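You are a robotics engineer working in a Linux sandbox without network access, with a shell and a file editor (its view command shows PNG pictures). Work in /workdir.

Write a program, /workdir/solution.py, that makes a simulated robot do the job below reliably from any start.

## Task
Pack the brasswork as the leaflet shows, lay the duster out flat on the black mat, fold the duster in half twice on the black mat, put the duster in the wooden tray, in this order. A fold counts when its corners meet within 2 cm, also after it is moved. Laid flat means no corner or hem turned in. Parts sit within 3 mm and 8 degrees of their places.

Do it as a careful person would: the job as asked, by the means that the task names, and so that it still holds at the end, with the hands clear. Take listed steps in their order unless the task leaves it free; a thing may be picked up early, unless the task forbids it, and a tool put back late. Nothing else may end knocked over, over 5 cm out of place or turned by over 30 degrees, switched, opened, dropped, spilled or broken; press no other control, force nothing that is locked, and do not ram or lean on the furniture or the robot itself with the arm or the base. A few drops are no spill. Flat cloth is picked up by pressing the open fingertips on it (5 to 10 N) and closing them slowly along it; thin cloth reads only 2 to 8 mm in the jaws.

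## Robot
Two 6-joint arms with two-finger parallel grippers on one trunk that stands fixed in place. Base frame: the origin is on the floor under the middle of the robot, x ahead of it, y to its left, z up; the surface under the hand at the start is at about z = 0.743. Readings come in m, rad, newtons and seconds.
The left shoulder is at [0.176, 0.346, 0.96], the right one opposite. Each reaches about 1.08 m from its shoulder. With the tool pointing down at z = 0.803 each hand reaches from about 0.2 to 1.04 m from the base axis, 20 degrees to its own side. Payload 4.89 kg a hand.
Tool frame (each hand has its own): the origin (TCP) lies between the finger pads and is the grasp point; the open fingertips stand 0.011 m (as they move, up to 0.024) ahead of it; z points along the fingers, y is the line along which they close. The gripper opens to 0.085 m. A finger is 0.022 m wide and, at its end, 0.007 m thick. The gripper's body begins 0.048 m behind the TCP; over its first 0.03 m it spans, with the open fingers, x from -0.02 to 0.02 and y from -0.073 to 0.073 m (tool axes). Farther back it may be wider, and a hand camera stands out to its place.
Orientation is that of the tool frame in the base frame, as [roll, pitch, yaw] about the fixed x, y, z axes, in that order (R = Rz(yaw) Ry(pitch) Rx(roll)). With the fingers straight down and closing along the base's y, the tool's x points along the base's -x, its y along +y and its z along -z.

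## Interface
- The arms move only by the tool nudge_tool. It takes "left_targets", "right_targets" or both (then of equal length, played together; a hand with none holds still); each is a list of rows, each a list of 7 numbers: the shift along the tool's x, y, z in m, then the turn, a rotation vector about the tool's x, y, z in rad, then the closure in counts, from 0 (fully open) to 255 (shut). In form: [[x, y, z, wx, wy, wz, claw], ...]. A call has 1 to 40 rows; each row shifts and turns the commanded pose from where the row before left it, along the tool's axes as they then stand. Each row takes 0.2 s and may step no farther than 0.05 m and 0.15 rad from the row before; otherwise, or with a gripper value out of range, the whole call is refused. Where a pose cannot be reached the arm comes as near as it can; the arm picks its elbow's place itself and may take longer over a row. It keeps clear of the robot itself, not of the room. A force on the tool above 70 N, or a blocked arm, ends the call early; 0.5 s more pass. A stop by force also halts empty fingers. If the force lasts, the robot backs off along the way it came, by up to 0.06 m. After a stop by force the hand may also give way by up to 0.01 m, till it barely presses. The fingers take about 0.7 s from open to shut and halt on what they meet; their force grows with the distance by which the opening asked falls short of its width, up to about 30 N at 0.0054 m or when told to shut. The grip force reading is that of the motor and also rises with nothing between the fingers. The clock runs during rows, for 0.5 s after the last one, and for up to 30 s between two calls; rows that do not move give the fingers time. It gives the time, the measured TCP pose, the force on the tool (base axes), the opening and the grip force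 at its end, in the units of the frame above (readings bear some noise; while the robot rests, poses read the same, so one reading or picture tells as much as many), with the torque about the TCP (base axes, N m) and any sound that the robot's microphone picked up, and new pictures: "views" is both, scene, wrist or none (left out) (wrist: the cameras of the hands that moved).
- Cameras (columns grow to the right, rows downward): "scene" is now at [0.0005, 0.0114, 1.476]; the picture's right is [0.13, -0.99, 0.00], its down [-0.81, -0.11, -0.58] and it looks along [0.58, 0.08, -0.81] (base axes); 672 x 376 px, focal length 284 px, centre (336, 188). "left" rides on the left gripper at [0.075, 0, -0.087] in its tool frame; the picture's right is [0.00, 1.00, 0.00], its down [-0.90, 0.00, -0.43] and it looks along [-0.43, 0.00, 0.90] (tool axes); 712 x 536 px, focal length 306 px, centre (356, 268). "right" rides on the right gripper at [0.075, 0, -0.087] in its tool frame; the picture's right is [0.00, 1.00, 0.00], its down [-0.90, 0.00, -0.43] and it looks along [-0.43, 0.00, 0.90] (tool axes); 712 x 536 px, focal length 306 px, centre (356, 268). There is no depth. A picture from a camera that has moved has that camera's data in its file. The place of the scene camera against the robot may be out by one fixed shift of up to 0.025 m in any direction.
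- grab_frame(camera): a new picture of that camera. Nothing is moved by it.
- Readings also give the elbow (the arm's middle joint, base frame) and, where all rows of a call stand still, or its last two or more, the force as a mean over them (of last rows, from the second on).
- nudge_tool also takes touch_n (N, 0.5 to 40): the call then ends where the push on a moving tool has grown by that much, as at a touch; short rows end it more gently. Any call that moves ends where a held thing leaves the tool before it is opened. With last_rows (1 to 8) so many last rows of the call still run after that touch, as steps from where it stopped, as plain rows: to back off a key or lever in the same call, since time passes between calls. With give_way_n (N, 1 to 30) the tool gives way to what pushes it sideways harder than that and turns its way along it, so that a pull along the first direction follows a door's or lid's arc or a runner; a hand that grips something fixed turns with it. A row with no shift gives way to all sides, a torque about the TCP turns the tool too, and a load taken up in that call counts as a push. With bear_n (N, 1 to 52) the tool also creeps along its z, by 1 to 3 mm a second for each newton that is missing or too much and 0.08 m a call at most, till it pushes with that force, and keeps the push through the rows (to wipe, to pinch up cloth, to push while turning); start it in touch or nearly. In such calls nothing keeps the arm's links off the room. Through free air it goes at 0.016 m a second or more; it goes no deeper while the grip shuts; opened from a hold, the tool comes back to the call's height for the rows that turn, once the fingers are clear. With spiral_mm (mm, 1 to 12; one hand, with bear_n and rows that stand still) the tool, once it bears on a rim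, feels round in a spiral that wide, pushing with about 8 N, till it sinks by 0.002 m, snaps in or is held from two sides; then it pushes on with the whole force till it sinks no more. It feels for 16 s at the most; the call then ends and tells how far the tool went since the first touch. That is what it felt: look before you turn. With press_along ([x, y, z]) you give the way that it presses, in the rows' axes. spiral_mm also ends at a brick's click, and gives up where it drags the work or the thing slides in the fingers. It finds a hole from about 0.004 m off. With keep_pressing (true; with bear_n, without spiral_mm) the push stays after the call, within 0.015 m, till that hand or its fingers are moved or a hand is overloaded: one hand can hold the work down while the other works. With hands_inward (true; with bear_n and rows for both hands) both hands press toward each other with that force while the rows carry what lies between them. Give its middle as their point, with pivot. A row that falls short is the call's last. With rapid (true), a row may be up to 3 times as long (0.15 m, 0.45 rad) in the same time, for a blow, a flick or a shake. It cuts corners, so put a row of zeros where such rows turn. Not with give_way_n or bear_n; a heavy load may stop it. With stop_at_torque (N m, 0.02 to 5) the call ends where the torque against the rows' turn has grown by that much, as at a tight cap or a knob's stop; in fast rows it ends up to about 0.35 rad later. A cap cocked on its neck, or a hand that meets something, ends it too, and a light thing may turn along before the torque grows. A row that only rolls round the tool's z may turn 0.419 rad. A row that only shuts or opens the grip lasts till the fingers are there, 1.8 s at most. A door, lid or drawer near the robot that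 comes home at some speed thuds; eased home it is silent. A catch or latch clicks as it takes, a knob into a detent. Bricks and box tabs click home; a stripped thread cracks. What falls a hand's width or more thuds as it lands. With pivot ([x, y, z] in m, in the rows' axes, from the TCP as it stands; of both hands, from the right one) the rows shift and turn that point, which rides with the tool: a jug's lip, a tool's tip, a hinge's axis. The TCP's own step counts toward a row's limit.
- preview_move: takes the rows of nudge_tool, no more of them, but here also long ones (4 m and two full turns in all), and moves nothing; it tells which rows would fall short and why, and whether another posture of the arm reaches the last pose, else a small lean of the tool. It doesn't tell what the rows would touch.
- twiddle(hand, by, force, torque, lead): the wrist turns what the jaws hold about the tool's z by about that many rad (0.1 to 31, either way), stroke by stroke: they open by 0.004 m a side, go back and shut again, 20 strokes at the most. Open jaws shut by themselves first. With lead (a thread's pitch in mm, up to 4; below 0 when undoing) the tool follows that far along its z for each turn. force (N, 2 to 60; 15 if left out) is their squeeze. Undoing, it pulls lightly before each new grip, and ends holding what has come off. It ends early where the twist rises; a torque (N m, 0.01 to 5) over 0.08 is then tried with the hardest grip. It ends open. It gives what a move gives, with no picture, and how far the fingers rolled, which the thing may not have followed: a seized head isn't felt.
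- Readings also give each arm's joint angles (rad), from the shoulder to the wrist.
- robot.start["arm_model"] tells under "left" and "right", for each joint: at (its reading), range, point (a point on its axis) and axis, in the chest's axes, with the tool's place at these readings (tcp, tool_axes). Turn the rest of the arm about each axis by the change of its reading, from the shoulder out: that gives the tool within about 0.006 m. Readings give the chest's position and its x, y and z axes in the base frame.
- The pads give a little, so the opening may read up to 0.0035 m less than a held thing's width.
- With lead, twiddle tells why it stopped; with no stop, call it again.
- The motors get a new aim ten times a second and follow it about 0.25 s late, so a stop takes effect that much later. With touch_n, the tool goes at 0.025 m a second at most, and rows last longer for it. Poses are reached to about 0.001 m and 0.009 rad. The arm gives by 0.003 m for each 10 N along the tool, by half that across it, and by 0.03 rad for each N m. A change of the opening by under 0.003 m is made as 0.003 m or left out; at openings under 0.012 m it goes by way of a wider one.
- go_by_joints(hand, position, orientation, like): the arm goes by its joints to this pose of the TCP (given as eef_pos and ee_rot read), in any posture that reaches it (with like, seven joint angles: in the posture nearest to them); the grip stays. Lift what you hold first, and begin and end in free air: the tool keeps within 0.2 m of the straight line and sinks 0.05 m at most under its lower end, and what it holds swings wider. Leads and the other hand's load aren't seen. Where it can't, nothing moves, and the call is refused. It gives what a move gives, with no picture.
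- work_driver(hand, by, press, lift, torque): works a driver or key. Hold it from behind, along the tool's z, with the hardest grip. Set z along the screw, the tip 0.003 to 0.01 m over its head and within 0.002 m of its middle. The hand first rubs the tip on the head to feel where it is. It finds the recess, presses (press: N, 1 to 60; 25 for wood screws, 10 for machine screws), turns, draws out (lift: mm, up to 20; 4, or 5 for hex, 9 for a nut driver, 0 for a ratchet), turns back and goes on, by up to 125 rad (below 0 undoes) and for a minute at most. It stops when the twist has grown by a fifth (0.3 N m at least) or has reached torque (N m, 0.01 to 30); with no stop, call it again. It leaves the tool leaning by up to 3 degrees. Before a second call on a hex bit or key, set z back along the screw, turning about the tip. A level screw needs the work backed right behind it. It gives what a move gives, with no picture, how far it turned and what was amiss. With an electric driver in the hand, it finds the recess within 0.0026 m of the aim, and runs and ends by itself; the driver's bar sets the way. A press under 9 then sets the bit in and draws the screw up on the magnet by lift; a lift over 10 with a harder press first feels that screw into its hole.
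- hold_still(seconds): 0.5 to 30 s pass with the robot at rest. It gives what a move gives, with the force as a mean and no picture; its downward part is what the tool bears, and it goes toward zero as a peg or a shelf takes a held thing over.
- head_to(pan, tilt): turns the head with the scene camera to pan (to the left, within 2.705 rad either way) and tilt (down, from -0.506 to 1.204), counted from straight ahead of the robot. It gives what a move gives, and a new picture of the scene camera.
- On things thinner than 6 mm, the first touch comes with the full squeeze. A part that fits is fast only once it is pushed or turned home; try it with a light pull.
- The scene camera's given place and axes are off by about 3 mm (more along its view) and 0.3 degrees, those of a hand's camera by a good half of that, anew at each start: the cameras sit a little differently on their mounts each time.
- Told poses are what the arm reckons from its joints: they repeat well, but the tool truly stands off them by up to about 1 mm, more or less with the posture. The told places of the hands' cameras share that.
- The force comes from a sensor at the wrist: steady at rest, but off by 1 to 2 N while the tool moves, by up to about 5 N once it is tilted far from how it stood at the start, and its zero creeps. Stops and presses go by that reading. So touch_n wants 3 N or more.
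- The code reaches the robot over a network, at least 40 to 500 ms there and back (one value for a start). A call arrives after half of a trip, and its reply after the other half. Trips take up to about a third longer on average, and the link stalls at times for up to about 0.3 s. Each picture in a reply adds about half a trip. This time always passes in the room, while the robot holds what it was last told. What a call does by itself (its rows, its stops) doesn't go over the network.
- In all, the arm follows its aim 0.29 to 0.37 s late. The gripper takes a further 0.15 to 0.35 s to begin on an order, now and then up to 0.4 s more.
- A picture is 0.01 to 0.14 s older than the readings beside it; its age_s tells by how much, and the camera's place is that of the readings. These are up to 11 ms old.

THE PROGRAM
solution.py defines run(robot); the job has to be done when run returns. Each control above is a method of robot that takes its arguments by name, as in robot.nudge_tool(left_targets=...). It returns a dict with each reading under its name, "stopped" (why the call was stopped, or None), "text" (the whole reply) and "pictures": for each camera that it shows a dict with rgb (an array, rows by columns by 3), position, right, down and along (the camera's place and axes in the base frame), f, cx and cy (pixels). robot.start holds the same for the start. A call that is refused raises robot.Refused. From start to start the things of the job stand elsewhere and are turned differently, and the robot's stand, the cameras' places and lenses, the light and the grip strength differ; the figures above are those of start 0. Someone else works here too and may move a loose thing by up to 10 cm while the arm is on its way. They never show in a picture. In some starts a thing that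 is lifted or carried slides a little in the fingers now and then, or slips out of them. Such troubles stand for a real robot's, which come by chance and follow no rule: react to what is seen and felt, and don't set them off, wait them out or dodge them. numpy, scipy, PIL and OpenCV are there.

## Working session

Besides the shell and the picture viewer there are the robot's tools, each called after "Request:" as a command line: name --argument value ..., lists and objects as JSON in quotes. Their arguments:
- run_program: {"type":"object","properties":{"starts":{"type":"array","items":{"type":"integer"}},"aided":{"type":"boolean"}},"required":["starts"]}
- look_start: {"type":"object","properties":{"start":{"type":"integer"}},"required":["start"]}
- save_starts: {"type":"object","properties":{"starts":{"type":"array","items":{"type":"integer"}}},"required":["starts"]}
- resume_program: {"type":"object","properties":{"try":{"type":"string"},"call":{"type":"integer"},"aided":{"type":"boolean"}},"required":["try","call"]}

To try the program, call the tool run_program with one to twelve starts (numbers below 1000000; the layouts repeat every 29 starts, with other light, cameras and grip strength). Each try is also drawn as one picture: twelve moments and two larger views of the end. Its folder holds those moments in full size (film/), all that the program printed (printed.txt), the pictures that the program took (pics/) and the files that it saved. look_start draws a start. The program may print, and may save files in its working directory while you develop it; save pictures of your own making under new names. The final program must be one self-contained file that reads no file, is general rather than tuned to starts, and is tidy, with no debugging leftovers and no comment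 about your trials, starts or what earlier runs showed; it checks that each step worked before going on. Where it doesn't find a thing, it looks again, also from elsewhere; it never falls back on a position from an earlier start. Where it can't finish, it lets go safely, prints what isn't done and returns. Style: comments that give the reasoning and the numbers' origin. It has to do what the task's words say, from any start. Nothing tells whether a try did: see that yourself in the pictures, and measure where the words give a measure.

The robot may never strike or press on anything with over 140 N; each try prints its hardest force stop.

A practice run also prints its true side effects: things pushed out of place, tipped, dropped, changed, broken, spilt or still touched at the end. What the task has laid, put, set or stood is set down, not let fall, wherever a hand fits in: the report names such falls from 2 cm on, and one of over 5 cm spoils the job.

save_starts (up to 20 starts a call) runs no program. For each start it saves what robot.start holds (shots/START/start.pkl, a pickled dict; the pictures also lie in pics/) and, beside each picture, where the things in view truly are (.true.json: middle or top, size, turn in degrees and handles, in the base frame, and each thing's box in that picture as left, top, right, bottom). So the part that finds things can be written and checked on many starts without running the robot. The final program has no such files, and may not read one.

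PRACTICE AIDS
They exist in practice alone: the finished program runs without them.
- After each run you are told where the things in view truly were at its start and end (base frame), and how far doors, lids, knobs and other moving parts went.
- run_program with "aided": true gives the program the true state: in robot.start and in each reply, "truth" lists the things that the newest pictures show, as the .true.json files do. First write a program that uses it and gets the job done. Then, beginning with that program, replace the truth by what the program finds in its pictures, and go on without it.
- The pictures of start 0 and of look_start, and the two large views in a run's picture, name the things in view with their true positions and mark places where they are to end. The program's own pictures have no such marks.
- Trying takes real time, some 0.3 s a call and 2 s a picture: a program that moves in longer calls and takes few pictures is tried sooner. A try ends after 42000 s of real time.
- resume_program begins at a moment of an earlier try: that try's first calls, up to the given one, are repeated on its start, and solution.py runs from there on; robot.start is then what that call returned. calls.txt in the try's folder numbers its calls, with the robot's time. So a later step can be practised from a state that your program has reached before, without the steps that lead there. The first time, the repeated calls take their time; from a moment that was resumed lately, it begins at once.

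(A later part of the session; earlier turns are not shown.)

```bash
cd /workdir; cat > dev/endc37.py <<'E'
import numpy as np
D={280:[[0.471, -0.336, 0.746], [0.477, -0.322, 0.749], [0.467, -0.317, 0.746], [0.475, -0.33, 0.746]],
281:[[0.479, -0.288, 0.746], [0.481, -0.28, 0.75], [0.481, -0.276, 0.748], [0.482, -0.285, 0.747]],
282:[[0.368, -0.314, 0.746], [0.371, -0.31, 0.755], [0.365, -0.31, 0.749], [0.368, -0.311, 0.748]],
283:[[0.408, -0.275, 0.746], [0.409, -0.281, 0.754], [0.408, -0.268, 0.749], [0.417, -0.274, 0.748]],
284:[[0.521, -0.236, 0.746], [0.526, -0.245, 0.755], [0.523, -0.232, 0.749], [0.529, -0.237, 0.748]],
285:[[0.505, -0.326, 0.746], [0.507, -0.332, 0.755], [0.498, -0.332, 0.749], [0.506, -0.337, 0.748]],
286:[[0.42, -0.35, 0.746], [0.425, -0.355, 0.751], [0.42, -0.347, 0.748], [0.429, -0.349, 0.748]],
287:[[0.346, -0.222, 0.746], [0.345, -0.233, 0.755], [0.339, -0.222, 0.749], [0.349, -0.231, 0.748]],
288:[[0.465, -0.262, 0.746], [0.464, -0.262, 0.759], [0.467, -0.251, 0.747], [0.463, -0.262, 0.749]],
289:[[0.42, -0.306, 0.746], [0.413, -0.314, 0.757], [0.407, -0.311, 0.75], [0.421, -0.311, 0.748]]}
for k,C in D.items():
    C=np.array(C)*1000; d=np.linalg.norm(C[:,None]-C[None],axis=2); d2=np.linalg.norm((C[:,None]-C[None])[...,:2],axis=2)
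    print(k,(C[1:]-C[0]).round().astype(int).tolist(),'3D max %.1f'%d.max(),'2D max %.1f'%d2.max(),' pairs3D 03 %.0f 12 %.0f 01 %.0f 23 %.0f'%(d[0,3],d[1,2],d[0,1],d[2,3]))
# brass: block centre, yaw, parts
B={280:([0.671,0.446],-90,[[0.697,0.386],[0.699,0.447],[0.698,0.507],[0.641,0.386],[0.64,0.447],[0.64,0.506]]),
281:([0.67,0.445],-90,[[0.695,0.385],[0.698,0.444],[0.696,0.505],[0.64,0.505],[0.64,0.445],[0.639,0.385]]),
282:([0.57,0.451],-90,[[0.595,0.391],[0.598,0.451],[0.598,0.511],[0.54,0.392],[0.54,0.451],[0.54,0.511]]),
283:([0.62,0.495],-90,[[0.646,0.435],[0.647,0.496],[0.646,0.556],[0.589,0.556],[0.589,0.496],[0.589,0.435]]),
284:([0.719,0.495],-90,[[0.746,0.556],[0.746,0.496],[0.745,0.435],[0.689,0.555],[0.689,0.495],[0.689,0.435]]),
285:([0.72,0.445],-90,[[0.746,0.506],[0.748,0.446],[0.746,0.386],[0.689,0.386],[0.689,0.445],[0.689,0.505]]),
286:([0.619,0.395],-90,[[0.645,0.335],[0.647,0.394],[0.645,0.455],[0.59,0.335],[0.589,0.395],[0.589,0.455]]),
287:([0.526,0.54],-83,[[0.56,0.482],[0.555,0.543],[0.545,0.601],[0.504,0.477],[0.497,0.537],[0.49,0.596]]),
288:([0.67,0.495],-90,[[0.697,0.435],[0.698,0.495],[0.696,0.554],[0.639,0.435],[0.639,0.495],[0.64,0.556]]),
289:([0.62,0.446],-90,[[0.647,0.507],[0.648,0.446],[0.646,0.386],[0.59,0.505],[0.59,0.446],[0.59,0.385]])}
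for k,(c,y,P) in B.items():
    a=np.radians(y+90); R=np.array([[np.cos(a),np.sin(a)],[-np.sin(a),np.cos(a)]])
    print(k,((np.array(P)-c)@R.T*1000).round().astype(int).tolist())
E
python dev/endc37.py; cat runs/037_start287/calls.txt | head -260
```

```text
280 [[6, 14, 3], [-4, 19, 0], [4, 6, 0]] 3D max 19.4 2D max 19.4  pairs3D 03 7 12 12 01 16 23 15
281 [[2, 8, 4], [2, 12, 2], [3, 3, 1]] 3D max 12.3 2D max 12.2  pairs3D 03 4 12 4 01 9 23 9
282 [[3, 4, 9], [-3, 4, 3], [0, 3, 2]] 3D max 10.3 2D max 6.0  pairs3D 03 4 12 8 01 10 23 3
283 [[1, -6, 8], [0, 7, 3], [9, 1, 2]] 3D max 14.0 2D max 13.0  pairs3D 03 9 12 14 01 10 23 11
284 [[5, -9, 9], [2, 4, 3], [8, -1, 2]] 3D max 14.6 2D max 13.3  pairs3D 03 8 12 15 01 14 23 8
285 [[2, -6, 9], [-7, -6, 3], [1, -11, 2]] 3D max 11.2 2D max 11.0  pairs3D 03 11 12 11 01 11 23 9
286 [[5, -5, 5], [0, 3, 2], [9, 1, 2]] 3D max 9.9 2D max 9.4  pairs3D 03 9 12 10 01 9 23 9
287 [[-1, -11, 9], [-7, 0, 3], [3, -9, 2]] 3D max 14.2 2D max 13.5  pairs3D 03 10 12 14 01 14 23 13
288 [[-1, 0, 13], [2, 11, 1], [-2, 0, 3]] 3D max 16.6 2D max 11.7  pairs3D 03 4 12 17 01 13 23 12
289 [[-7, -8, 11], [-13, -5, 4], [1, -5, 2]] 3D max 15.3 2D max 14.0  pairs3D 03 5 12 10 01 15 23 14
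280 [[26, -60], [28, 1], [27, 61], [-30, -60], [-31, 1], [-31, 60]]
281 [[25, -60], [28, -1], [26, 60], [-30, 60], [-30, 0], [-31, -60]]
282 [[25, -60], [28, 0], [28, 60], [-30, -59], [-30, 0], [-30, 60]]
283 [[26, -60], [27, 1], [26, 61], [-31, 61], [-31, 1], [-31, -60]]
284 [[27, 61], [27, 1], [26, -60], [-30, 60], [-30, 0], [-30, -60]]
285 [[26, 61], [28, 1], [26, -59], [-31, -59], [-31, 0], [-31, 60]]
286 [[26, -60], [28, -1], [26, 60], [-29, -60], [-30, 0], [-30, 60]]
287 [[27, -62], [29, -1], [26, 58], [-30, -60], [-29, 1], [-29, 60]]
288 [[27, -60], [28, 0], [26, 59], [-31, -60], [-31, 0], [-30, 61]]
289 [[27, 61], [28, 0], [26, -60], [-30, 59], [-30, 0], [-30, -61]]
1 2.2 s nudge_tool
2 5.6 s nudge_tool
3 5.8 s grab_frame
4 10.3 s nudge_tool
5 10.6 s grab_frame
6 14.6 s nudge_tool
7 14.8 s grab_frame
8 18.9 s nudge_tool
9 19.1 s grab_frame
10 23.6 s nudge_tool
11 23.8 s grab_frame
12 24.5 s preview_move
13 28.6 s nudge_tool
14 28.8 s grab_frame
15 32.7 s nudge_tool
16 32.9 s grab_frame
17 39.0 s preview_move
18 43.3 s nudge_tool
19 43.6 s grab_frame
20 46.1 s preview_move
21 47.4 s nudge_tool
22 50.5 s nudge_tool
23 52.4 s nudge_tool
24 54.2 s nudge_tool
25 55.5 s nudge_tool
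26 59.1 s nudge_tool
27 60.4 s nudge_tool
28 62.1 s nudge_tool
29 63.4 s nudge_tool
30 65.7 s nudge_tool
31 67.4 s nudge_tool
32 68.9 s nudge_tool
33 70.6 s nudge_tool
34 70.8 s grab_frame
35 72.1 s preview_move
36 76.6 s nudge_tool
37 76.8 s grab_frame
38 79.0 s preview_move
39 80.3 s nudge_tool
40 83.5 s nudge_tool
41 85.4 s nudge_tool
42 87.2 s nudge_tool
43 88.7 s nudge_tool
44 90.9 s nudge_tool
45 92.0 s nudge_tool
46 93.9 s nudge_tool
47 95.4 s nudge_tool
48 98.6 s nudge_tool
49 98.8 s grab_frame
50 101.8 s nudge_tool
51 102.0 s grab_frame
52 105.5 s nudge_tool
53 105.9 s grab_frame
54 109.2 s nudge_tool
55 109.5 s grab_frame
56 115.0 s preview_move
57 117.7 s nudge_tool
58 118.0 s grab_frame
59 120.4 s preview_move
60 121.9 s nudge_tool
61 124.5 s nudge_tool
62 126.9 s nudge_tool
63 128.7 s nudge_tool
64 129.8 s nudge_tool
65 130.1 s preview_move
66 134.8 s nudge_tool
67 135.9 s nudge_tool
68 137.4 s nudge_tool
69 139.1 s nudge_tool
70 140.8 s nudge_tool
71 141.1 s preview_move
72 148.1 s nudge_tool
73 148.3 s grab_frame
74 150.6 s preview_move
75 152.1 s nudge_tool
76 154.9 s nudge_tool
77 157.7 s nudge_tool
78 159.5 s nudge_tool
79 160.6 s nudge_tool
80 160.9 s preview_move
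81 165.2 s nudge_tool
82 166.3 s nudge_tool
83 168.0 s nudge_tool
84 169.5 s nudge_tool
85 171.2 s nudge_tool
86 171.5 s preview_move
87 176.8 s nudge_tool
88 177.0 s grab_frame
89 179.4 s preview_move
90 180.7 s nudge_tool
91 183.8 s nudge_tool
92 186.3 s nudge_tool
93 188.1 s nudge_tool
94 189.4 s nudge_tool
95 191.7 s nudge_tool
96 193.0 s nudge_tool
97 194.5 s nudge_tool
98 195.6 s nudge_tool
99 213.2 s nudge_tool
100 214.3 s nudge_tool
101 214.5 s preview_move
102 218.8 s nudge_tool
103 219.9 s nudge_tool
104 221.2 s nudge_tool
105 222.7 s nudge_tool
106 224.2 s nudge_tool
107 228.1 s nudge_tool
108 228.4 s grab_frame
109 231.3 s nudge_tool
110 231.5 s grab_frame
111 234.4 s nudge_tool
112 234.7 s grab_frame
113 237.4 s nudge_tool
114 237.6 s grab_frame
115 241.1 s nudge_tool
116 241.3 s grab_frame
117 242.2 s preview_move
118 245.5 s nudge_tool
119 245.7 s grab_frame
120 248.0 s preview_move
121 249.9 s nudge_tool
122 250.2 s grab_frame
123 252.7 s preview_move
124 254.1 s nudge_tool
125 257.2 s nudge_tool
126 259.7 s nudge_tool
127 261.5 s nudge_tool
128 262.8 s nudge_tool
129 266.1 s nudge_tool
130 267.4 s nudge_tool
131 269.1 s nudge_tool
132 270.5 s nudge_tool
133 271.8 s nudge_tool
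134 273.1 s nudge_tool
135 274.4 s nudge_tool
136 275.6 s nudge_tool
137 280.0 s nudge_tool
138 281.7 s nudge_tool
139 283.2 s nudge_tool
140 284.9 s nudge_tool
141 285.2 s grab_frame
142 286.6 s preview_move
143 289.2 s nudge_tool
144 289.4 s grab_frame
145 293.9 s nudge_tool
146 294.1 s grab_frame
147 296.8 s preview_move
148 299.9 s nudge_tool
149 300.1 s grab_frame
150 301.9 s preview_move
151 303.3 s nudge_tool
152 305.5 s nudge_tool
153 307.5 s nudge_tool
154 309.4 s nudge_tool
155 310.9 s nudge_tool
156 313.2 s nudge_tool
157 314.7 s nudge_tool
158 316.4 s nudge_tool
159 317.8 s nudge_tool
160 319.1 s nudge_tool
161 320.4 s nudge_tool
162 322.6 s nudge_tool
163 324.3 s nudge_tool
164 325.8 s nudge_tool
165 327.5 s nudge_tool
166 327.8 s grab_frame
167 329.5 s preview_move
168 331.8 s nudge_tool
169 332.1 s grab_frame
170 334.1 s preview_move
171 335.4 s nudge_tool
172 337.4 s nudge_tool
173 339.3 s nudge_tool
174 341.0 s nudge_tool
175 342.6 s nudge_tool
176 344.7 s nudge_tool
177 346.2 s nudge_tool
178 347.9 s nudge_tool
179 349.2 s nudge_tool
180 350.5 s nudge_tool
181 351.8 s nudge_tool
182 354.0 s nudge_tool
183 355.6 s nudge_tool
184 357.1 s nudge_tool
185 358.8 s nudge_tool
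186 359.0 s grab_frame
187 360.3 s preview_move
188 364.2 s nudge_tool
189 364.5 s grab_frame
190 366.9 s preview_move
191 368.2 s nudge_tool
192 370.1 s nudge_tool
193 371.9 s nudge_tool
194 373.6 s nudge_tool
195 375.4 s nudge_tool
196 378.7 s nudge_tool
197 380.4 s nudge_tool
198 382.2 s nudge_tool
199 384.4 s nudge_tool
200 386.1 s nudge_tool
201 387.6 s nudge_tool
202 389.4 s nudge_tool
203 389.6 s grab_frame
204 393.0 s nudge_tool
205 393.2 s grab_frame
206 394.4 s preview_move
207 397.1 s nudge_tool
208 397.3 s grab_frame
209 399.5 s preview_move
210 400.8 s nudge_tool
211 403.6 s nudge_tool
212 405.3 s nudge_tool
213 407.1 s nudge_tool
214 408.5 s nudge_tool
215 409.6 s nudge_tool
216 411.5 s nudge_tool
217 413.0 s nudge_tool
218 415.3 s nudge_tool
219 415.6 s grab_frame
220 418.8 s nudge_tool
221 419.1 s grab_frame
222 422.5 s nudge_tool
223 422.8 s grab_frame
224 425.8 s nudge_tool
225 426.0 s grab_frame
226 427.4 s preview_move
227 430.3 s nudge_tool
228 430.6 s grab_frame
229 432.0 s preview_move
230 433.3 s nudge_tool
231 436.1 s nudge_tool
232 437.9 s nudge_tool
233 439.6 s nudge_tool
234 440.9 s nudge_tool
235 443.3 s nudge_tool
236 444.6 s nudge_tool
237 446.3 s nudge_tool
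238 447.6 s nudge_tool
239 448.9 s nudge_tool
240 450.2 s nudge_tool
241 452.4 s nudge_tool
242 454.3 s nudge_tool
243 455.8 s nudge_tool
244 457.5 s nudge_tool
245 457.8 s grab_frame
246 460.9 s nudge_tool
247 461.1 s grab_frame
248 461.7 s preview_move
249 464.6 s nudge_tool
250 464.9 s grab_frame
251 465.5 s preview_move
252 468.4 s nudge_tool
253 468.6 s grab_frame
254 469.1 s preview_move
255 471.0 s nudge_tool
256 471.3 s preview_move
257 474.8 s nudge_tool
258 476.7 s nudge_tool
259 478.2 s nudge_tool
260 480.4 s nudge_tool
```

View /workdir/runs/037_start287/film.png

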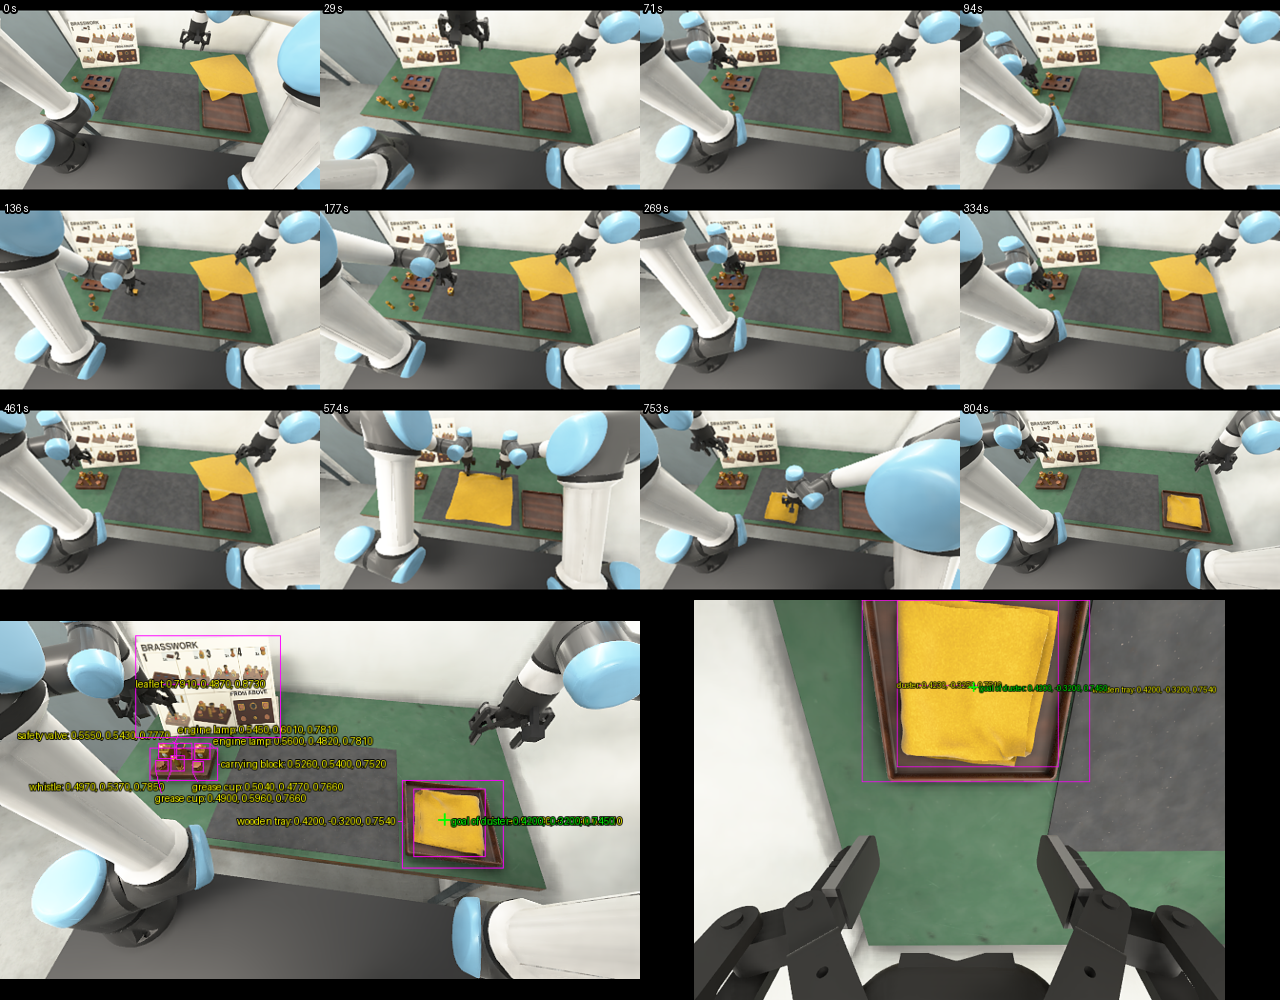

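```bash
cd /workdir; ls runs/037_start287/pics | grep png | head -60 | tr '\n' ' '; echo; cat src/d_brass.py
```

```text
000_left.png 000_right.png 000_scene.png 004_left.png 006_left.png 009_left.png 011_left.png 014_left.png 018_left.png 020_left.png 024_left.png 043_left.png 048_left.png 063_left.png 066_left.png 068_left.png 071_left.png 075_left.png 094_left.png 112_left.png 135_left.png 137_left.png 139_left.png 141_left.png 144_left.png 147_left.png 150_left.png 172_left.png 175_left.png 177_left.png 180_left.png 199_left.png 202_left.png 221_left.png 224_left.png 239_left.png 242_left.png 245_left.png 257_left.png 259_left.png 261_left.png 263_left.png 266_left.png 284_left.png 286_left.png 290_right.png 293_right.png 305_right.png 314_left.png 324_left.png 334_left.png 361_right.png 373_right.png 376_left.png 379_left.png 400_right.png 423_right.png 434_right.png 437_left.png 440_right.png 


# ----------------------------------------------------------------------- packing the brasswork

CLEAR_Z = 0.865  # with the TCP this high the fingertips pass over every part, loose or packed
SURVEY_Z = 1.09  # from here one picture takes in the block and the parts, and the hand clears the leaflet
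LOOKOUTS = [(0.55, 0.50), (0.68, 0.45), (0.45, 0.55), (0.60, 0.25), (0.60, 0.70), (0.60, 0.05)]
# From the block's middle; glare and what the fingers hide change from one to the next.
SURVEYS = [(0.0, 0.06), (0.08, 0.10), (-0.07, -0.02), (-0.04, -0.25), (-0.07, 0.18), (0.13, -0.08), (0.0, -0.45)]
# A fallen part is taken with the hand tipped forward by this much, and raised by tipping the hand
# back through a quarter turn: at both ends the gripper's body and its camera clear the bench.
TUMBLE_PITCH = 0.55


def cloud(things):
    """Points on the things' edges, under a centimetre apart."""
    clouds = [np.zeros((0, 3))]
    for thing in things:
        for (_, points, _, _), across in product(thing.kind.pieces, (False, True)):
            ends = np.roll(points, len(points) // 2 if across else 1, 0)
            lines = np.linspace(points, ends, int(thing.kind.radius / 0.004) + 2)
            clouds.append(thing.foot + thing.rotation.apply(lines.reshape(-1, 3)))
    return np.vstack(clouds)


def room(position, rotation, gap, points):
    """The least distance from the hand, coming in along its fingers, to these points."""
    x, y, z = rotation.inv().apply(points - position).T
    tip = tip_length(gap)
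    # (x from, x to, |y| from, |y| to, foremost z) of the pads, the knuckles, the body and the camera.
    boxes = [(-0.011, 0.011, gap / 2, gap / 2 + 0.013, tip), (-0.02, 0.02, -1, gap / 2 + 0.035, tip - 0.032),
             (-0.04, 0.04, -1, 0.073, -0.07), (0.0, 0.105, -1, 0.04, -0.06)]
    return min(np.max([back - x, x - front, near - abs(y), abs(y) - far, z - end], axis=0).min()
               for back, front, near, far, end in boxes)


@dataclass
class Grasp:
    position: np.ndarray
    yaw: float
    pitch: float
    width: float
    skew: float  # of the hand against a lying part's way from head to foot
    merit: float = 0.0

    @property
    def rotation(self):
        return down(self.yaw, self.pitch)

    @property
    def gap(self):
        return min(self.width + 0.014, FULL_GAP)

    def before(self, z):
        """The pose at this height on the way in along the fingers."""
        pointing = self.rotation.apply(UP)
        return self.position + pointing * (z - self.position[2]) / pointing[2], self.rotation

    def like(self, other):
        return (np.linalg.norm(self.position - other.position) < 0.01
                and (self.rotation.inv() * other.rotation).magnitude() < 0.35)


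class Packer:
    """The left hand puts the six parts into the block, in the leaflet's order."""

    def __init__(self, arms):
        self.arms = arms
        self.block = None
        self.mat = None
        self.bias = (0, (0, 0, 0))  # the shift and turn from the block as view_block sees it to the true one
        self.loose = []
        self.tried = set()   # the leaflet's steps whose parts were brought to their sockets
        self.filled = set()  # and those whose parts were last seen in them
        self.failed = []     # grasps that didn't work

    def packed(self, block=None):
        return [seat(block or self.block, index) for index in sorted(self.filled)]

    def obstacles(self):
        return cloud([self.block, *self.packed(), *self.loose])

    def failures(self, part):
        return sum(np.linalg.norm((grasp.position - part.middle)[:2]) < 0.04 for grasp in self.failed)

    def pack(self, mat):
        self.mat = mat
        for index in 2 * list(range(len(PACKING))):  # the second round is for what is then still missing
            for _ in range(8):
                part = None if index in self.filled else self.choose(PACKING[index][0])
                if part is None:
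                    break
                self.bring(part, index)

    def missing(self):
        return [kind.name for index, (kind, _, _) in enumerate(PACKING) if index not in self.filled]

    def bring(self, part, index):
        """One try at this part: into its socket if it stands, else onto the mat and nearer to standing."""
        part, grasp = self.approach(part)
        if grasp is None:
            return
        held = self.take(part, grasp)
        inserting = held is not None and part.posture == UPRIGHT and part.kind is PACKING[index][0] and part.believable
        if inserting and self.insert(held, index):
            self.let_go(grasp.width + 0.010)
        elif held is None or not self.set_aside(held, grasp):
            self.let_go(grasp.gap)
            self.loose = []  # it has fallen or isn't where it seemed, and others may have been moved
        if inserting:
            self.tried.add(index)
            self.inspect(self.filled | {index})

    # Looking

    def look_from(self, position, rotation):
        self.arms.claw[LEFT] = 0
        self.arms.travel(LEFT, position, rotation, CLEAR_Z, rest=2)
        return self.arms.look(LEFT)

    def locate_block(self):
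        for xy in LOOKOUTS:
            block = find_block(self.look_from(at(xy, SURVEY_Z), down(0, -0.25)))
            if block is not None:
                self.block = block
                return
        raise Trouble("the carrying block is not to be seen")

    def refit_block(self, view, depth=False):
        """The block near its known place in this picture; with depth, also along the line of sight."""
        steps = np.vstack([LEVEL, unit(self.block.middle - view.eye)]) if depth else LEVEL
        matcher = Matcher(view, evidence(view), self.block, 0.012, 2)
        return matcher.fit(self.block, 0.002 * steps, [0.01 * UP], carried=self.packed)[1]

    def calibrate(self):
        """Finds the block, and how the camera is off on its mount. The sockets leave a millimetre of play,
        the camera may be out by two; but its error turns with the wrist, and the block stays where it is."""
        for middle in (0.0, 0.4, -0.4):
            self.locate_block()
            sums, blocks = [], []
            for yaw in middle + np.array([-1.5, 0.0, 1.5]):
                # With the TCP 45 mm past the block's middle, no finger hides a socket.
                view = self.look_from(at(self.block.foot[:2] + 0.045 * toward(yaw), 0.875), down(yaw))
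                blocks.append(self.refit_block(view, depth=True))
                sums.append(np.c_[np.eye(3)[:, :2], -self.arms.rotation(LEFT).as_matrix()])
            sums, seen = np.vstack(sums), np.hstack([block.foot - BENCH_Z * UP for block in blocks])
            answer = np.linalg.lstsq(sums, seen, rcond=None)[0]
            if np.abs(sums @ answer - seen).max() < 0.0015 and min(block.match for block in blocks) > 0.7:
                self.arms.camera_error[LEFT] = answer[2:]
                rotation = Rotation.concatenate([block.rotation for block in blocks]).mean()
                self.block = Thing(BLOCK, at(answer, BENCH_Z), rotation)
                _, seen = self.view_block()
                if np.linalg.norm(self.block.foot - seen.foot) < 0.002:
                    self.bias = (self.block.foot - seen.foot, UP * wrap(self.block.yaw - seen.yaw))
                return
        # Without it, the hand has to feel for the sockets more often.

    def remember(self, parts):
        self.loose = [old for old in self.loose if all(np.linalg.norm(old.middle - new.middle) > 0.02 for new in parts)]
        self.loose += parts

    def choose(self, kind):
        """The loose part of this kind that is easiest to take, or None; but first what has fallen on the block.
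        Before the hand goes down among the parts it looks for all of them, so as to keep clear of each."""
        for looks, offset in enumerate(SURVEYS + [None]):
            choice = ([part for part in self.loose if part.on_block and self.failures(part) < 6]
                      or [part for part in self.loose if part.kind is kind])
            if offset is None or (choice and (looks >= 3 or len(self.loose) + len(self.filled) >= len(PACKING))):
                return max(choice, key=lambda part: max((g.merit for g in self.grasps(part)), default=-1), default=None)
            view = self.look_from(at(self.block.foot[:2] + offset, SURVEY_Z), down(0, -0.25))
            self.remember(find_parts(view, self.block, self.mat, self.packed()))

    def view_block(self, side=0.0):
        """A picture of the block, and the block in it. The camera looks at the lenses over the round row,
        and no finger is in its way."""
        for _ in range(2):
            view = self.look_from(at(self.block.foot, 0.90), down(self.block.yaw + side, 0.15))
            block = self.refit_block(view)
            if block.match > 0.7:
                break
            self.locate_block()
        return view, block

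    def inspect(self, expected):
        """Sees which parts sit in their sockets; one that is missed is looked for from two more sides."""
        seated = set()
        for side in (0.0, 0.5, -0.5):
            view, block = self.view_block(side)
            layers = evidence(view, block)
            seated |= {index for index in self.tried - seated if sits(view, layers, block, index)}
            if side == 0.0:  # a part that feels for its socket may shift the block
                self.filled = seated
                self.block = self.refit_block(view).moved(*self.bias)
            if seated >= expected:
                break
        self.filled = seated

    # Picking

    def grasps(self, part):
        """The ways to take this part that are within reach, the best first."""
        kind = part.kind
        pitches = [0.0, -0.15, 0.15, -0.3, 0.3] + [TUMBLE_PITCH] * (part.posture != UPRIGHT)
        if part.posture == LYING:
            # Taken this far from its foot, it stands on the mat before the tipped fingers touch that.
            spot = part.foot + max(0.022, kind.height - 0.036) * part.axis
            ways = [(bearing(-part.axis) + skew, skew, spot, kind.width) for skew in (0, np.pi)]
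            ways += [(bearing(-part.axis) + skew, skew, part.middle, kind.height) for skew in (np.pi / 2, -np.pi / 2)]
        elif kind is LAMP:  # by its plain sides, the lens toward the camera
            ways = [(part.yaw + np.pi, 0, part.foot, kind.width)]
        else:
            ways = [(yaw, 0, part.foot, kind.width) for yaw in np.radians(np.arange(-165, 166, 15))]
        tips = part.ground + (0.002 if part.posture == LYING else kind.tips)
        points = cloud([self.block, *self.packed(), *(other for other in self.loose if other is not part)])
        distances = np.linalg.norm(points - part.middle, axis=1)
        points = points[distances < distances.min() + 0.17]
        grasps = []
        for (yaw, skew, spot, width), pitch in product(ways, pitches):
            yaw = reachable_yaw(LEFT, spot, yaw)
            rotation = down(yaw, pitch)
            grasp = Grasp(at(spot, tips + 0.01), yaw, pitch, width, skew)
            grasp.position, _ = grasp.before(tips - fingertip(rotation, width, 0)[2])
            if spare_reach(LEFT, grasp.position, rotation) < 0.005 or (pitch == TUMBLE_PITCH and skew):
                continue
            free = room(grasp.position, rotation, grasp.gap, points)
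            wrist = grasp.position - 0.242 * rotation.apply(UP)
            plainness = -0.002 * abs(wrap(yaw - self.block.yaw)) - 0.01 * abs(pitch)
            if part.posture != UPRIGHT:
                plainness = plainness / 4 - 0.008 * (pitch != TUMBLE_PITCH) - 0.008 * (width > kind.width)
            grasp.merit = (min(free, 0.012) + 4 * min(free - 0.003, 0) + plainness
                           - 0.01 * sum(map(grasp.like, self.failed))
                           - 0.5 * max(wrist[0] - self.mat.foot[0] - 0.16, 0))  # the leaflet stands behind the mat
            grasps.append(grasp)
        return sorted(grasps, key=lambda grasp: -grasp.merit)

    def plan(self, part):
        for grasp in self.grasps(part)[:12]:
            over = grasp.before(CLEAR_Z + 0.01)
            if self.arms.can({LEFT: [(at(self.arms.position(LEFT), over[0][2]), None), over, (grasp.position, None)]}):
                return grasp
        return None

    def approach(self, part):
        """Stands the hand before the part and measures it from there, till the plan no longer changes.
        Returns the part and its grasp; no grasp where it isn't what it seemed."""
        grasp = self.plan(part)
        for _ in range(3):
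            if grasp is None:
                self.failed += self.grasps(part)[:1]
                break
            self.arms.claw[LEFT] = closure(grasp.gap)
            self.arms.travel(LEFT, *grasp.before(part.ground + 0.11), CLEAR_Z, rest=2)
            view = self.arms.look(LEFT)
            layers = discount(view, evidence(view, self.block), self.packed())
            seen = explain(view, layers, view.project(part.middle), self.block, self.mat)
            # A part that leans on something fits no shape well; after two looks it is taken as it seems.
            accepted = (seen.believable and seen.kind is part.kind) or (seen.match > 0 and self.failures(part) >= 2)
            self.loose.remove(part)
            self.remember([seen] if accepted or seen.believable else [])
            if not accepted:
                self.failed.append(grasp)  # so that the next look is from another side
                return part, None
            part, last, grasp = seen, grasp, self.plan(seen)
            if grasp is not None and grasp.like(last):
                break
        return part, grasp

    def take(self, part, grasp):
        """Grips the part; returns it in the tool's frame, or None if that failed."""
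        arms = self.arms
        arms.claw[LEFT] = closure(grasp.gap)
        arms.move({LEFT: [grasp.before(part.ground + 0.11), grasp.before(cloud([part])[:, 2].max() + 0.032)]})
        touched = arms.go(LEFT, grasp.position, grasp.rotation, step=0.01, rest=1, touch_n=8)
        if np.linalg.norm(arms.position(LEFT) - grasp.position) < (0.012 if part.posture == LYING else 0.004):
            if touched:  # what a lying part rests on
                arms.shift({LEFT: 0.002 * UP})
            arms.grip([LEFT], grasp.width - 0.003, rows=3)
            # The pads give by about a millimetre. A fallen part may be held by its waist or its flange.
            if self.holding() and (part.posture != UPRIGHT or self.failures(part) >= 2
                                   or abs(arms.gap(LEFT) - grasp.width + 0.001) < 0.004):
                self.loose.remove(part)
                return self.in_tool(self.centred(part))
        self.failed.append(grasp)
        return None

    def holding(self):
        self.arms.grip([LEFT], 0.0)
        return self.arms.gap(LEFT) > 0.006

    def centred(self, part):
        """The part as the closing jaws have left it: midway between them and, if it stands, square to them."""
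        rotation = self.arms.rotation(LEFT)
        across = rotation.apply([0, 1, 0])
        foot = part.foot - across * ((part.middle - self.arms.position(LEFT)) @ across)
        square = spin(bearing(rotation.apply([1, 0, 0])))
        return Thing(part.kind, foot, square if part.posture == UPRIGHT else part.rotation)

    def in_tool(self, part):
        back = self.arms.rotation(LEFT).inv()
        return Thing(part.kind, back.apply(part.foot - self.arms.position(LEFT)), back * part.rotation)

    def in_room(self, held):
        rotation = self.arms.rotation(LEFT)
        return Thing(held.kind, self.arms.position(LEFT) + rotation.apply(held.foot), rotation * held.rotation)

    def let_go(self, gap):
        arms = self.arms
        arms.grip([LEFT], max(gap, arms.gap(LEFT) + 0.008), rows=2)
        back = arms.position(LEFT) - 0.05 * arms.rotation(LEFT).apply(UP)
        arms.move({LEFT: [(back, None), (at(back, max(back[2], CLEAR_Z)), None)]}, step=0.03)

    # Carrying

    def way_to(self, held, position, rotation):
        """The route to over this pose at the lowest level that clears everything near the straight way."""
        start, points = self.arms.position(LEFT), self.obstacles()
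        own = cloud([self.in_room(held)]) - start
        way, offsets = (position - start)[:2], (points - start)[:, :2]
        passing = np.linalg.norm(offsets - np.outer(np.clip(offsets @ way / max(way @ way, 1e-9), 0, 1), way), axis=1)
        # (how far aside, how far under the TCP) the part, the fingers and the camera reach.
        reaches = [(np.linalg.norm(own[:, :2], axis=1).max() + 0.01, -own[:, 2].min()), (0.06, 0.026), (0.14, -0.01)]
        height = max(start[2] + 0.015, position[2],
                     *(points[passing < aside, 2].max(initial=0) + under + 0.012 for aside, under in reaches))
        return [(at(start, height), None), (at(position, height), rotation)]

    def carry(self, route, step, **options):
        """Returns whether the part got there. It may slip from the jaws on the way."""
        return self.arms.move({LEFT: route}, step=step, **options) is None and self.arms.gap(LEFT) > 0.006

    def insert(self, held, index):
        """Lowers the held part into its socket; returns whether it went in."""
        arms = self.arms
        target = seat(self.block, index)
        rotation = target.rotation * held.rotation.inv()
        position = at(target.foot, BLOCK_TOP + 0.0025) - rotation.apply(held.foot)
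        lift, over = self.way_to(held, position, rotation)
        if not (self.carry([lift], 0.025) and self.carry([over], 0.035, rest=1)
                and self.carry([(position + 0.01 * UP, rotation)], 0.02, rest=1)):
            return False
        # A pose is reached to a millimetre, which is all the play that there is; short moves do better.
        for _ in range(4):
            touched = arms.go(LEFT, position, rotation, step=0.004, rest=1, touch_n=5)
            if touched or np.linalg.norm((arms.position(LEFT) - position)[:2]) < 0.0003:
                break
        if not touched:
            arms.go(LEFT, position - (SOCKET_DEPTH + 0.01) * UP, rotation, step=0.004, touch_n=5)
        # A part that has slid in the jaws touches early; 4 mm deep, the socket has it.
        depth = BLOCK_TOP - self.in_room(held).foot[2]
        if depth > 0.004 or not self.holding():
            return depth > 0.004
        # It is on the rim. Feeling for the socket, it may also sink by up to 8 mm as it tips in the jaws.
        arms.grip([LEFT], 0.0, rows=3, bear_n=8, spiral_mm=5, press_along=arms.downward(LEFT))
        return BLOCK_TOP - self.in_room(held).foot[2] > depth + 0.011

    def set_aside(self, held, grasp):
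        """Sets the held part down on a free spot of the mat, where the hand has room to take it anew.
        Returns False, with the jaws still shut, if they have lost it."""
        arms = self.arms
        if not self.holding():
            return False
        points = self.obstacles()
        spots = [self.mat.foot[:2] + offset for offset in ([-0.02, 0.14], [0.05, 0.05], [-0.08, 0.04], [0.07, 0.19])]
        for xy, way in product(spots, (-np.pi / 2, -0.9, -2.1, np.pi / 2)):
            yaw = reachable_yaw(LEFT, xy, way + grasp.skew)
            rotation = down(yaw, grasp.pitch - np.pi / 2 * (grasp.pitch == TUMBLE_PITCH))
            position = at(xy, MAT_Z + 0.01 - rotation.apply(cloud([held]))[:, 2].min())
            route = self.way_to(held, at(xy, MAT_Z + 0.07), down(yaw, grasp.pitch))
            route += [(route[-1][0], rotation), (position, rotation)]
            free = np.linalg.norm(points[:, :2] - xy, axis=1).min() > 0.06
            if free and room(position, rotation, grasp.gap, points) > 0.01 and arms.can({LEFT: route}):
                self.carry(route, 0.03, rest=1)
                break
        if not self.holding():
            return False
        lowest = cloud([self.in_room(held)])[:, 2].min()
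        arms.shift({LEFT: (BENCH_Z - 0.005 - lowest) * UP}, step=0.003, touch_n=5)
        self.remember([self.in_room(held)])
        self.let_go(arms.gap(LEFT) + 0.024)
        return True
```

```bash
cd /workdir; cat src/a_core.py; grep -n -i "stop\|force" runs/037_start287/calls.txt | head
```

```text
"""Packs the brasswork, lays the duster flat on the mat, folds it twice and puts it in the tray.

Lengths are in metres in the base frame, unless a table says millimetres. Where things stand is
found in the wrist cameras' pictures; only their shapes, colours and heights are built in.
"""
from dataclasses import dataclass, replace
from itertools import product

import cv2
import numpy as np
from scipy.optimize import minimize
from scipy.spatial.transform import Rotation

LEFT, RIGHT = "left", "right"
UP = np.array([0.0, 0.0, 1.0])
BENCH_Z = 0.740  # the bench's top
MAT_Z = 0.743    # the mat is 3 mm thick


class Trouble(Exception):
    """A step could not be done."""


def unit(vector):
    return np.asarray(vector, float) / max(np.linalg.norm(vector), 1e-12)


def at(xy, z):
    return np.array([xy[0], xy[1], z], float)


def bearing(vector):
    return float(np.arctan2(vector[1], vector[0]))


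def toward(angle):
    return np.array([np.cos(angle), np.sin(angle)])


def wrap(angle, period=2 * np.pi):
    return (angle + period / 2) % period - period / 2


def ramp(value, low, high):
    return np.clip((value - low) / (high - low), 0, 1)


def spin(yaw):
    return Rotation.from_rotvec(UP * yaw)


def turned(xy, angle):
    return np.asarray(xy) @ spin(angle).as_matrix()[:2, :2].T


# ------------------------------------------------------------------------------------ the arms

FINGERS_DOWN = Rotation.from_matrix(np.diag([-1.0, 1.0, -1.0]))
FULL_GAP = 0.085
CAMERA = np.array([0.075, 0.0, -0.087])  # the wrist camera's place in the tool's frame
# From robot.start["arm_model"]: each arm swings about an upright axis, the hand hangs 0.134 m
# inward of the arm's plane, and the last joint turns 3.05 rad either way (less a margin here).
ARM_AXIS = {LEFT: np.array([0.06, 0.42]), RIGHT: np.array([0.06, -0.42])}
HAND_OFFSET = {LEFT: 0.134, RIGHT: -0.134}
SHOULDER_Z = 0.96
WRIST_RANGE = 3.0


def down(yaw=0.0, pitch=0.0):
    """Fingers down and closing along y, tipped forward by pitch, then turned by yaw."""
    return spin(yaw) * Rotation.from_euler("y", -pitch) * FINGERS_DOWN


def heading(hand, position):
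    """The yaw at which the last joint is in the middle of its range."""
    reach = np.asarray(position)[:2] - ARM_AXIS[hand]
    return bearing(reach) + np.arcsin(HAND_OFFSET[hand] / max(np.linalg.norm(reach), 0.15))


def reachable_yaw(hand, position, yaw):
    middle = heading(hand, position)
    return middle + np.clip(wrap(yaw - middle), -WRIST_RANGE, WRIST_RANGE)


def spare_reach(hand, position, rotation):
    """How far the arm is from its limits. Upper arm and forearm are 0.816 m together; from their
    end a 0.1 m link leads to the tool's axis, 0.242 m behind the TCP. With that wrist nearer than
    0.285 m to the arm's axis, a low hand folds the arm against the robot's body."""
    pointing = rotation.apply(UP)
    wrist = position - 0.242 * pointing
    forward = at(toward(heading(hand, wrist)), 0)
    end = wrist - 0.1 * unit(np.cross(pointing, np.cross(UP, forward))) - at(ARM_AXIS[hand], SHOULDER_Z)
    return min(0.816 - np.hypot(end @ forward, end[2]), np.linalg.norm(wrist[:2] - ARM_AXIS[hand]) - 0.285)


def tip_length(gap):
    """How far the fingertips stand ahead of the TCP: they swing on arcs, 11 mm open to 24 shut."""
    return float(np.interp(gap, [0.0, 0.03, 0.05, 0.07, FULL_GAP], [0.0245, 0.024, 0.022, 0.017, 0.011]))


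def fingertip(rotation, gap, side):
    """From the TCP to the lowest corner of one pad's end; side is -1 or 1 along the tool's y."""
    low = np.clip(-rotation.apply([1, 0, 0])[2] / 0.1, -1, 1)
    return rotation.apply([0.011 * low, side * gap / 2, tip_length(gap)])


def closure(gap):
    return float(np.clip(255 * (1 - gap / FULL_GAP), 0, 255))


def between(hand, start, end, step, turn_step):
    """Poses from start to end, one for each row, turning the way that the last joint allows."""
    yaws, leans = [], []
    for position, rotation in (start, end):
        turn = rotation * FINGERS_DOWN.inv()
        middle = heading(hand, position)
        yaws.append(middle + wrap(2 * np.arctan2(*turn.as_quat()[2:]) - middle))
        leans.append(spin(-yaws[-1]) * turn)
    tip = (leans[0].inv() * leans[1]).as_rotvec()
    angle = abs(yaws[1] - yaws[0]) + np.linalg.norm(tip)
    rows = max(np.linalg.norm(end[0] - start[0]) / step, angle / turn_step)

    def pose(share):
        return (start[0] + share * (end[0] - start[0]),
                spin(yaws[0] + share * (yaws[1] - yaws[0])) * leans[0]
                * Rotation.from_rotvec(share * tip) * FINGERS_DOWN)
    return pose, max(1, int(np.ceil(rows)))


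class Arms:
    """Moves the hands to poses of the base frame and keeps the newest readings."""

    def __init__(self, robot):
        self.robot = robot
        self.state = dict(robot.start)
        self.claw = {hand: closure(self.gap(hand)) for hand in (LEFT, RIGHT)}
        self.camera_error = {hand: np.zeros(3) for hand in (LEFT, RIGHT)}

    def position(self, hand):
        return np.array(self.state[hand + "_eef_pos"])

    def rotation(self, hand):
        return Rotation.from_euler("xyz", self.state[hand + "_ee_rot"])

    def gap(self, hand):
        return self.state[hand + "_finger_gap"]

    def downward(self, hand):
        """Straight down, in the tool's axes."""
        return [float(v) for v in self.rotation(hand).inv().apply(-UP)]

    def send(self, rows, **options):
        """Plays {hand: rows}; returns why that was stopped, or None."""
        count = len(next(iter(rows.values())))
        for first in range(0, count, 40):
            targets = {hand + "_targets": [[float(v) for v in row] for row in own[first:first + 40]]
                       for hand, own in rows.items()}
            self.state.update(self.robot.nudge_tool(**targets, **options))
            if self.state["stopped"]:
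                break
        return self.state["stopped"]

    def rows(self, routes, step, turn_step=0.14):
        """Rows for {hand: [(position, rotation or None), ...]}; the hands pass their poses together.
        A row may shift 0.05 m and turn 0.15 rad."""
        last = {hand: (self.position(hand), self.rotation(hand)) for hand in routes}
        rows = {hand: [] for hand in routes}
        for poses in zip(*routes.values()):
            legs = {hand: between(hand, last[hand], (np.asarray(p, float), last[hand][1] if r is None else r),
                                  step, turn_step)
                    for hand, (p, r) in zip(routes, poses)}
            count = max(own for _, own in legs.values())
            for hand, (pose, _) in legs.items():
                for index in range(1, count + 1):
                    (p0, r0), last[hand] = last[hand], pose(index / count)
                    shift, turn = r0.inv().apply(last[hand][0] - p0), r0.inv() * last[hand][1]
                    rows[hand].append([*shift, *turn.as_rotvec(), self.claw[hand]])
        return rows

    def move(self, routes, step=0.045, rest=0, **options):
        """Follows the routes, then rests for so many rows; returns what went amiss, or None."""
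        rows = self.rows(routes, step)
        for hand in rows:
            rows[hand] += [[0] * 6 + [self.claw[hand]]] * rest
        stopped = self.send(rows, **options)
        # A row out of reach ends the call without a stop; under bear_n the height is the robot's affair.
        axes = 2 if "bear_n" in options else 3
        short = any(np.linalg.norm((self.position(hand) - route[-1][0])[:axes]) > 0.008
                    for hand, route in routes.items())
        return stopped or ("out of reach" if short else None)

    def can(self, routes):
        """Whether the arms could follow these routes to their ends."""
        targets = {hand + "_targets": [[float(v) for v in row] for row in own]
                   for hand, own in self.rows(routes, 0.2, 0.45).items()}
        return "fall short" not in self.robot.preview_move(**targets)["text"]

    def go(self, hand, position, rotation=None, **options):
        return self.move({hand: [(position, rotation)]}, **options)

    def shift(self, offsets, **options):
        return self.move({hand: [(self.position(hand) + offset, None)] for hand, offset in offsets.items()}, **options)

    def travel(self, hand, position, rotation, height, **options):
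        """Up to the given height, across, and down to the pose."""
        here = self.position(hand)
        route = [(at(here, height), None)] if here[2] < height - 0.003 else []
        route.append((at(position, max(height, position[2])), rotation))
        if position[2] < height:
            route.append((position, rotation))
        return self.move({hand: route}, **options)

    def withdraw(self, goals, height):
        """Up to the given height and on to {hand: pose}. Where a hand is hemmed in by the other arm
        or by the body, it first steps to its own side or forward."""
        for forward, aside in ((0, 0), (0, 0.05), (0.06, 0), (0.06, 0.1), (-0.05, 0.05)):
            routes = {}
            for hand, goal in goals.items():
                step = [forward, aside * np.sign(ARM_AXIS[hand][1]), 0.02 * bool(forward or aside)]
                first = self.position(hand) + step
                routes[hand] = [(first, None), (at(first, max(first[2], height)), None), goal]
            if self.can(routes):
                return self.move(routes, rest=2)
        return "out of reach"

    def grip(self, hands, gap, rows=1, **options):
        """Sets the opening; over several rows it changes evenly."""
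        plan = {hand: [[0] * 6 + [claw] for claw in np.linspace(self.claw[hand], closure(gap), rows + 1)[1:]]
                for hand in hands}
        self.claw.update({hand: closure(gap) for hand in hands})
        return self.send(plan, **options)

    def look(self, hand):
        picture = self.robot.grab_frame(camera=hand)["pictures"][hand]
        return View(picture, self.rotation(hand).apply(self.camera_error[hand]))
```

```bash
cd /workdir; python - <<'E'
import cv2,numpy as np,json
d='runs/037_start287/pics/'
names=['043_left','048_left','063_left','075_left','094_left','112_left','135_left','137_left','139_left','141_left','144_left','147_left']
ims=[]
for n in names:
    im=cv2.imread(d+n+'.png'); im=cv2.resize(im,(474,357))
    j=json.load(open(d+n+'.json'))
    cv2.putText(im,n+' '+str(np.round(j['position'],3).tolist()),(5,18),0,0.5,(0,0,255),2); ims.append(im)
cv2.imwrite('/tmp/m287.png',np.vstack([np.hstack(ims[i:i+4]) for i in range(0,12,4)]))
E
```

```text
(no output)
```

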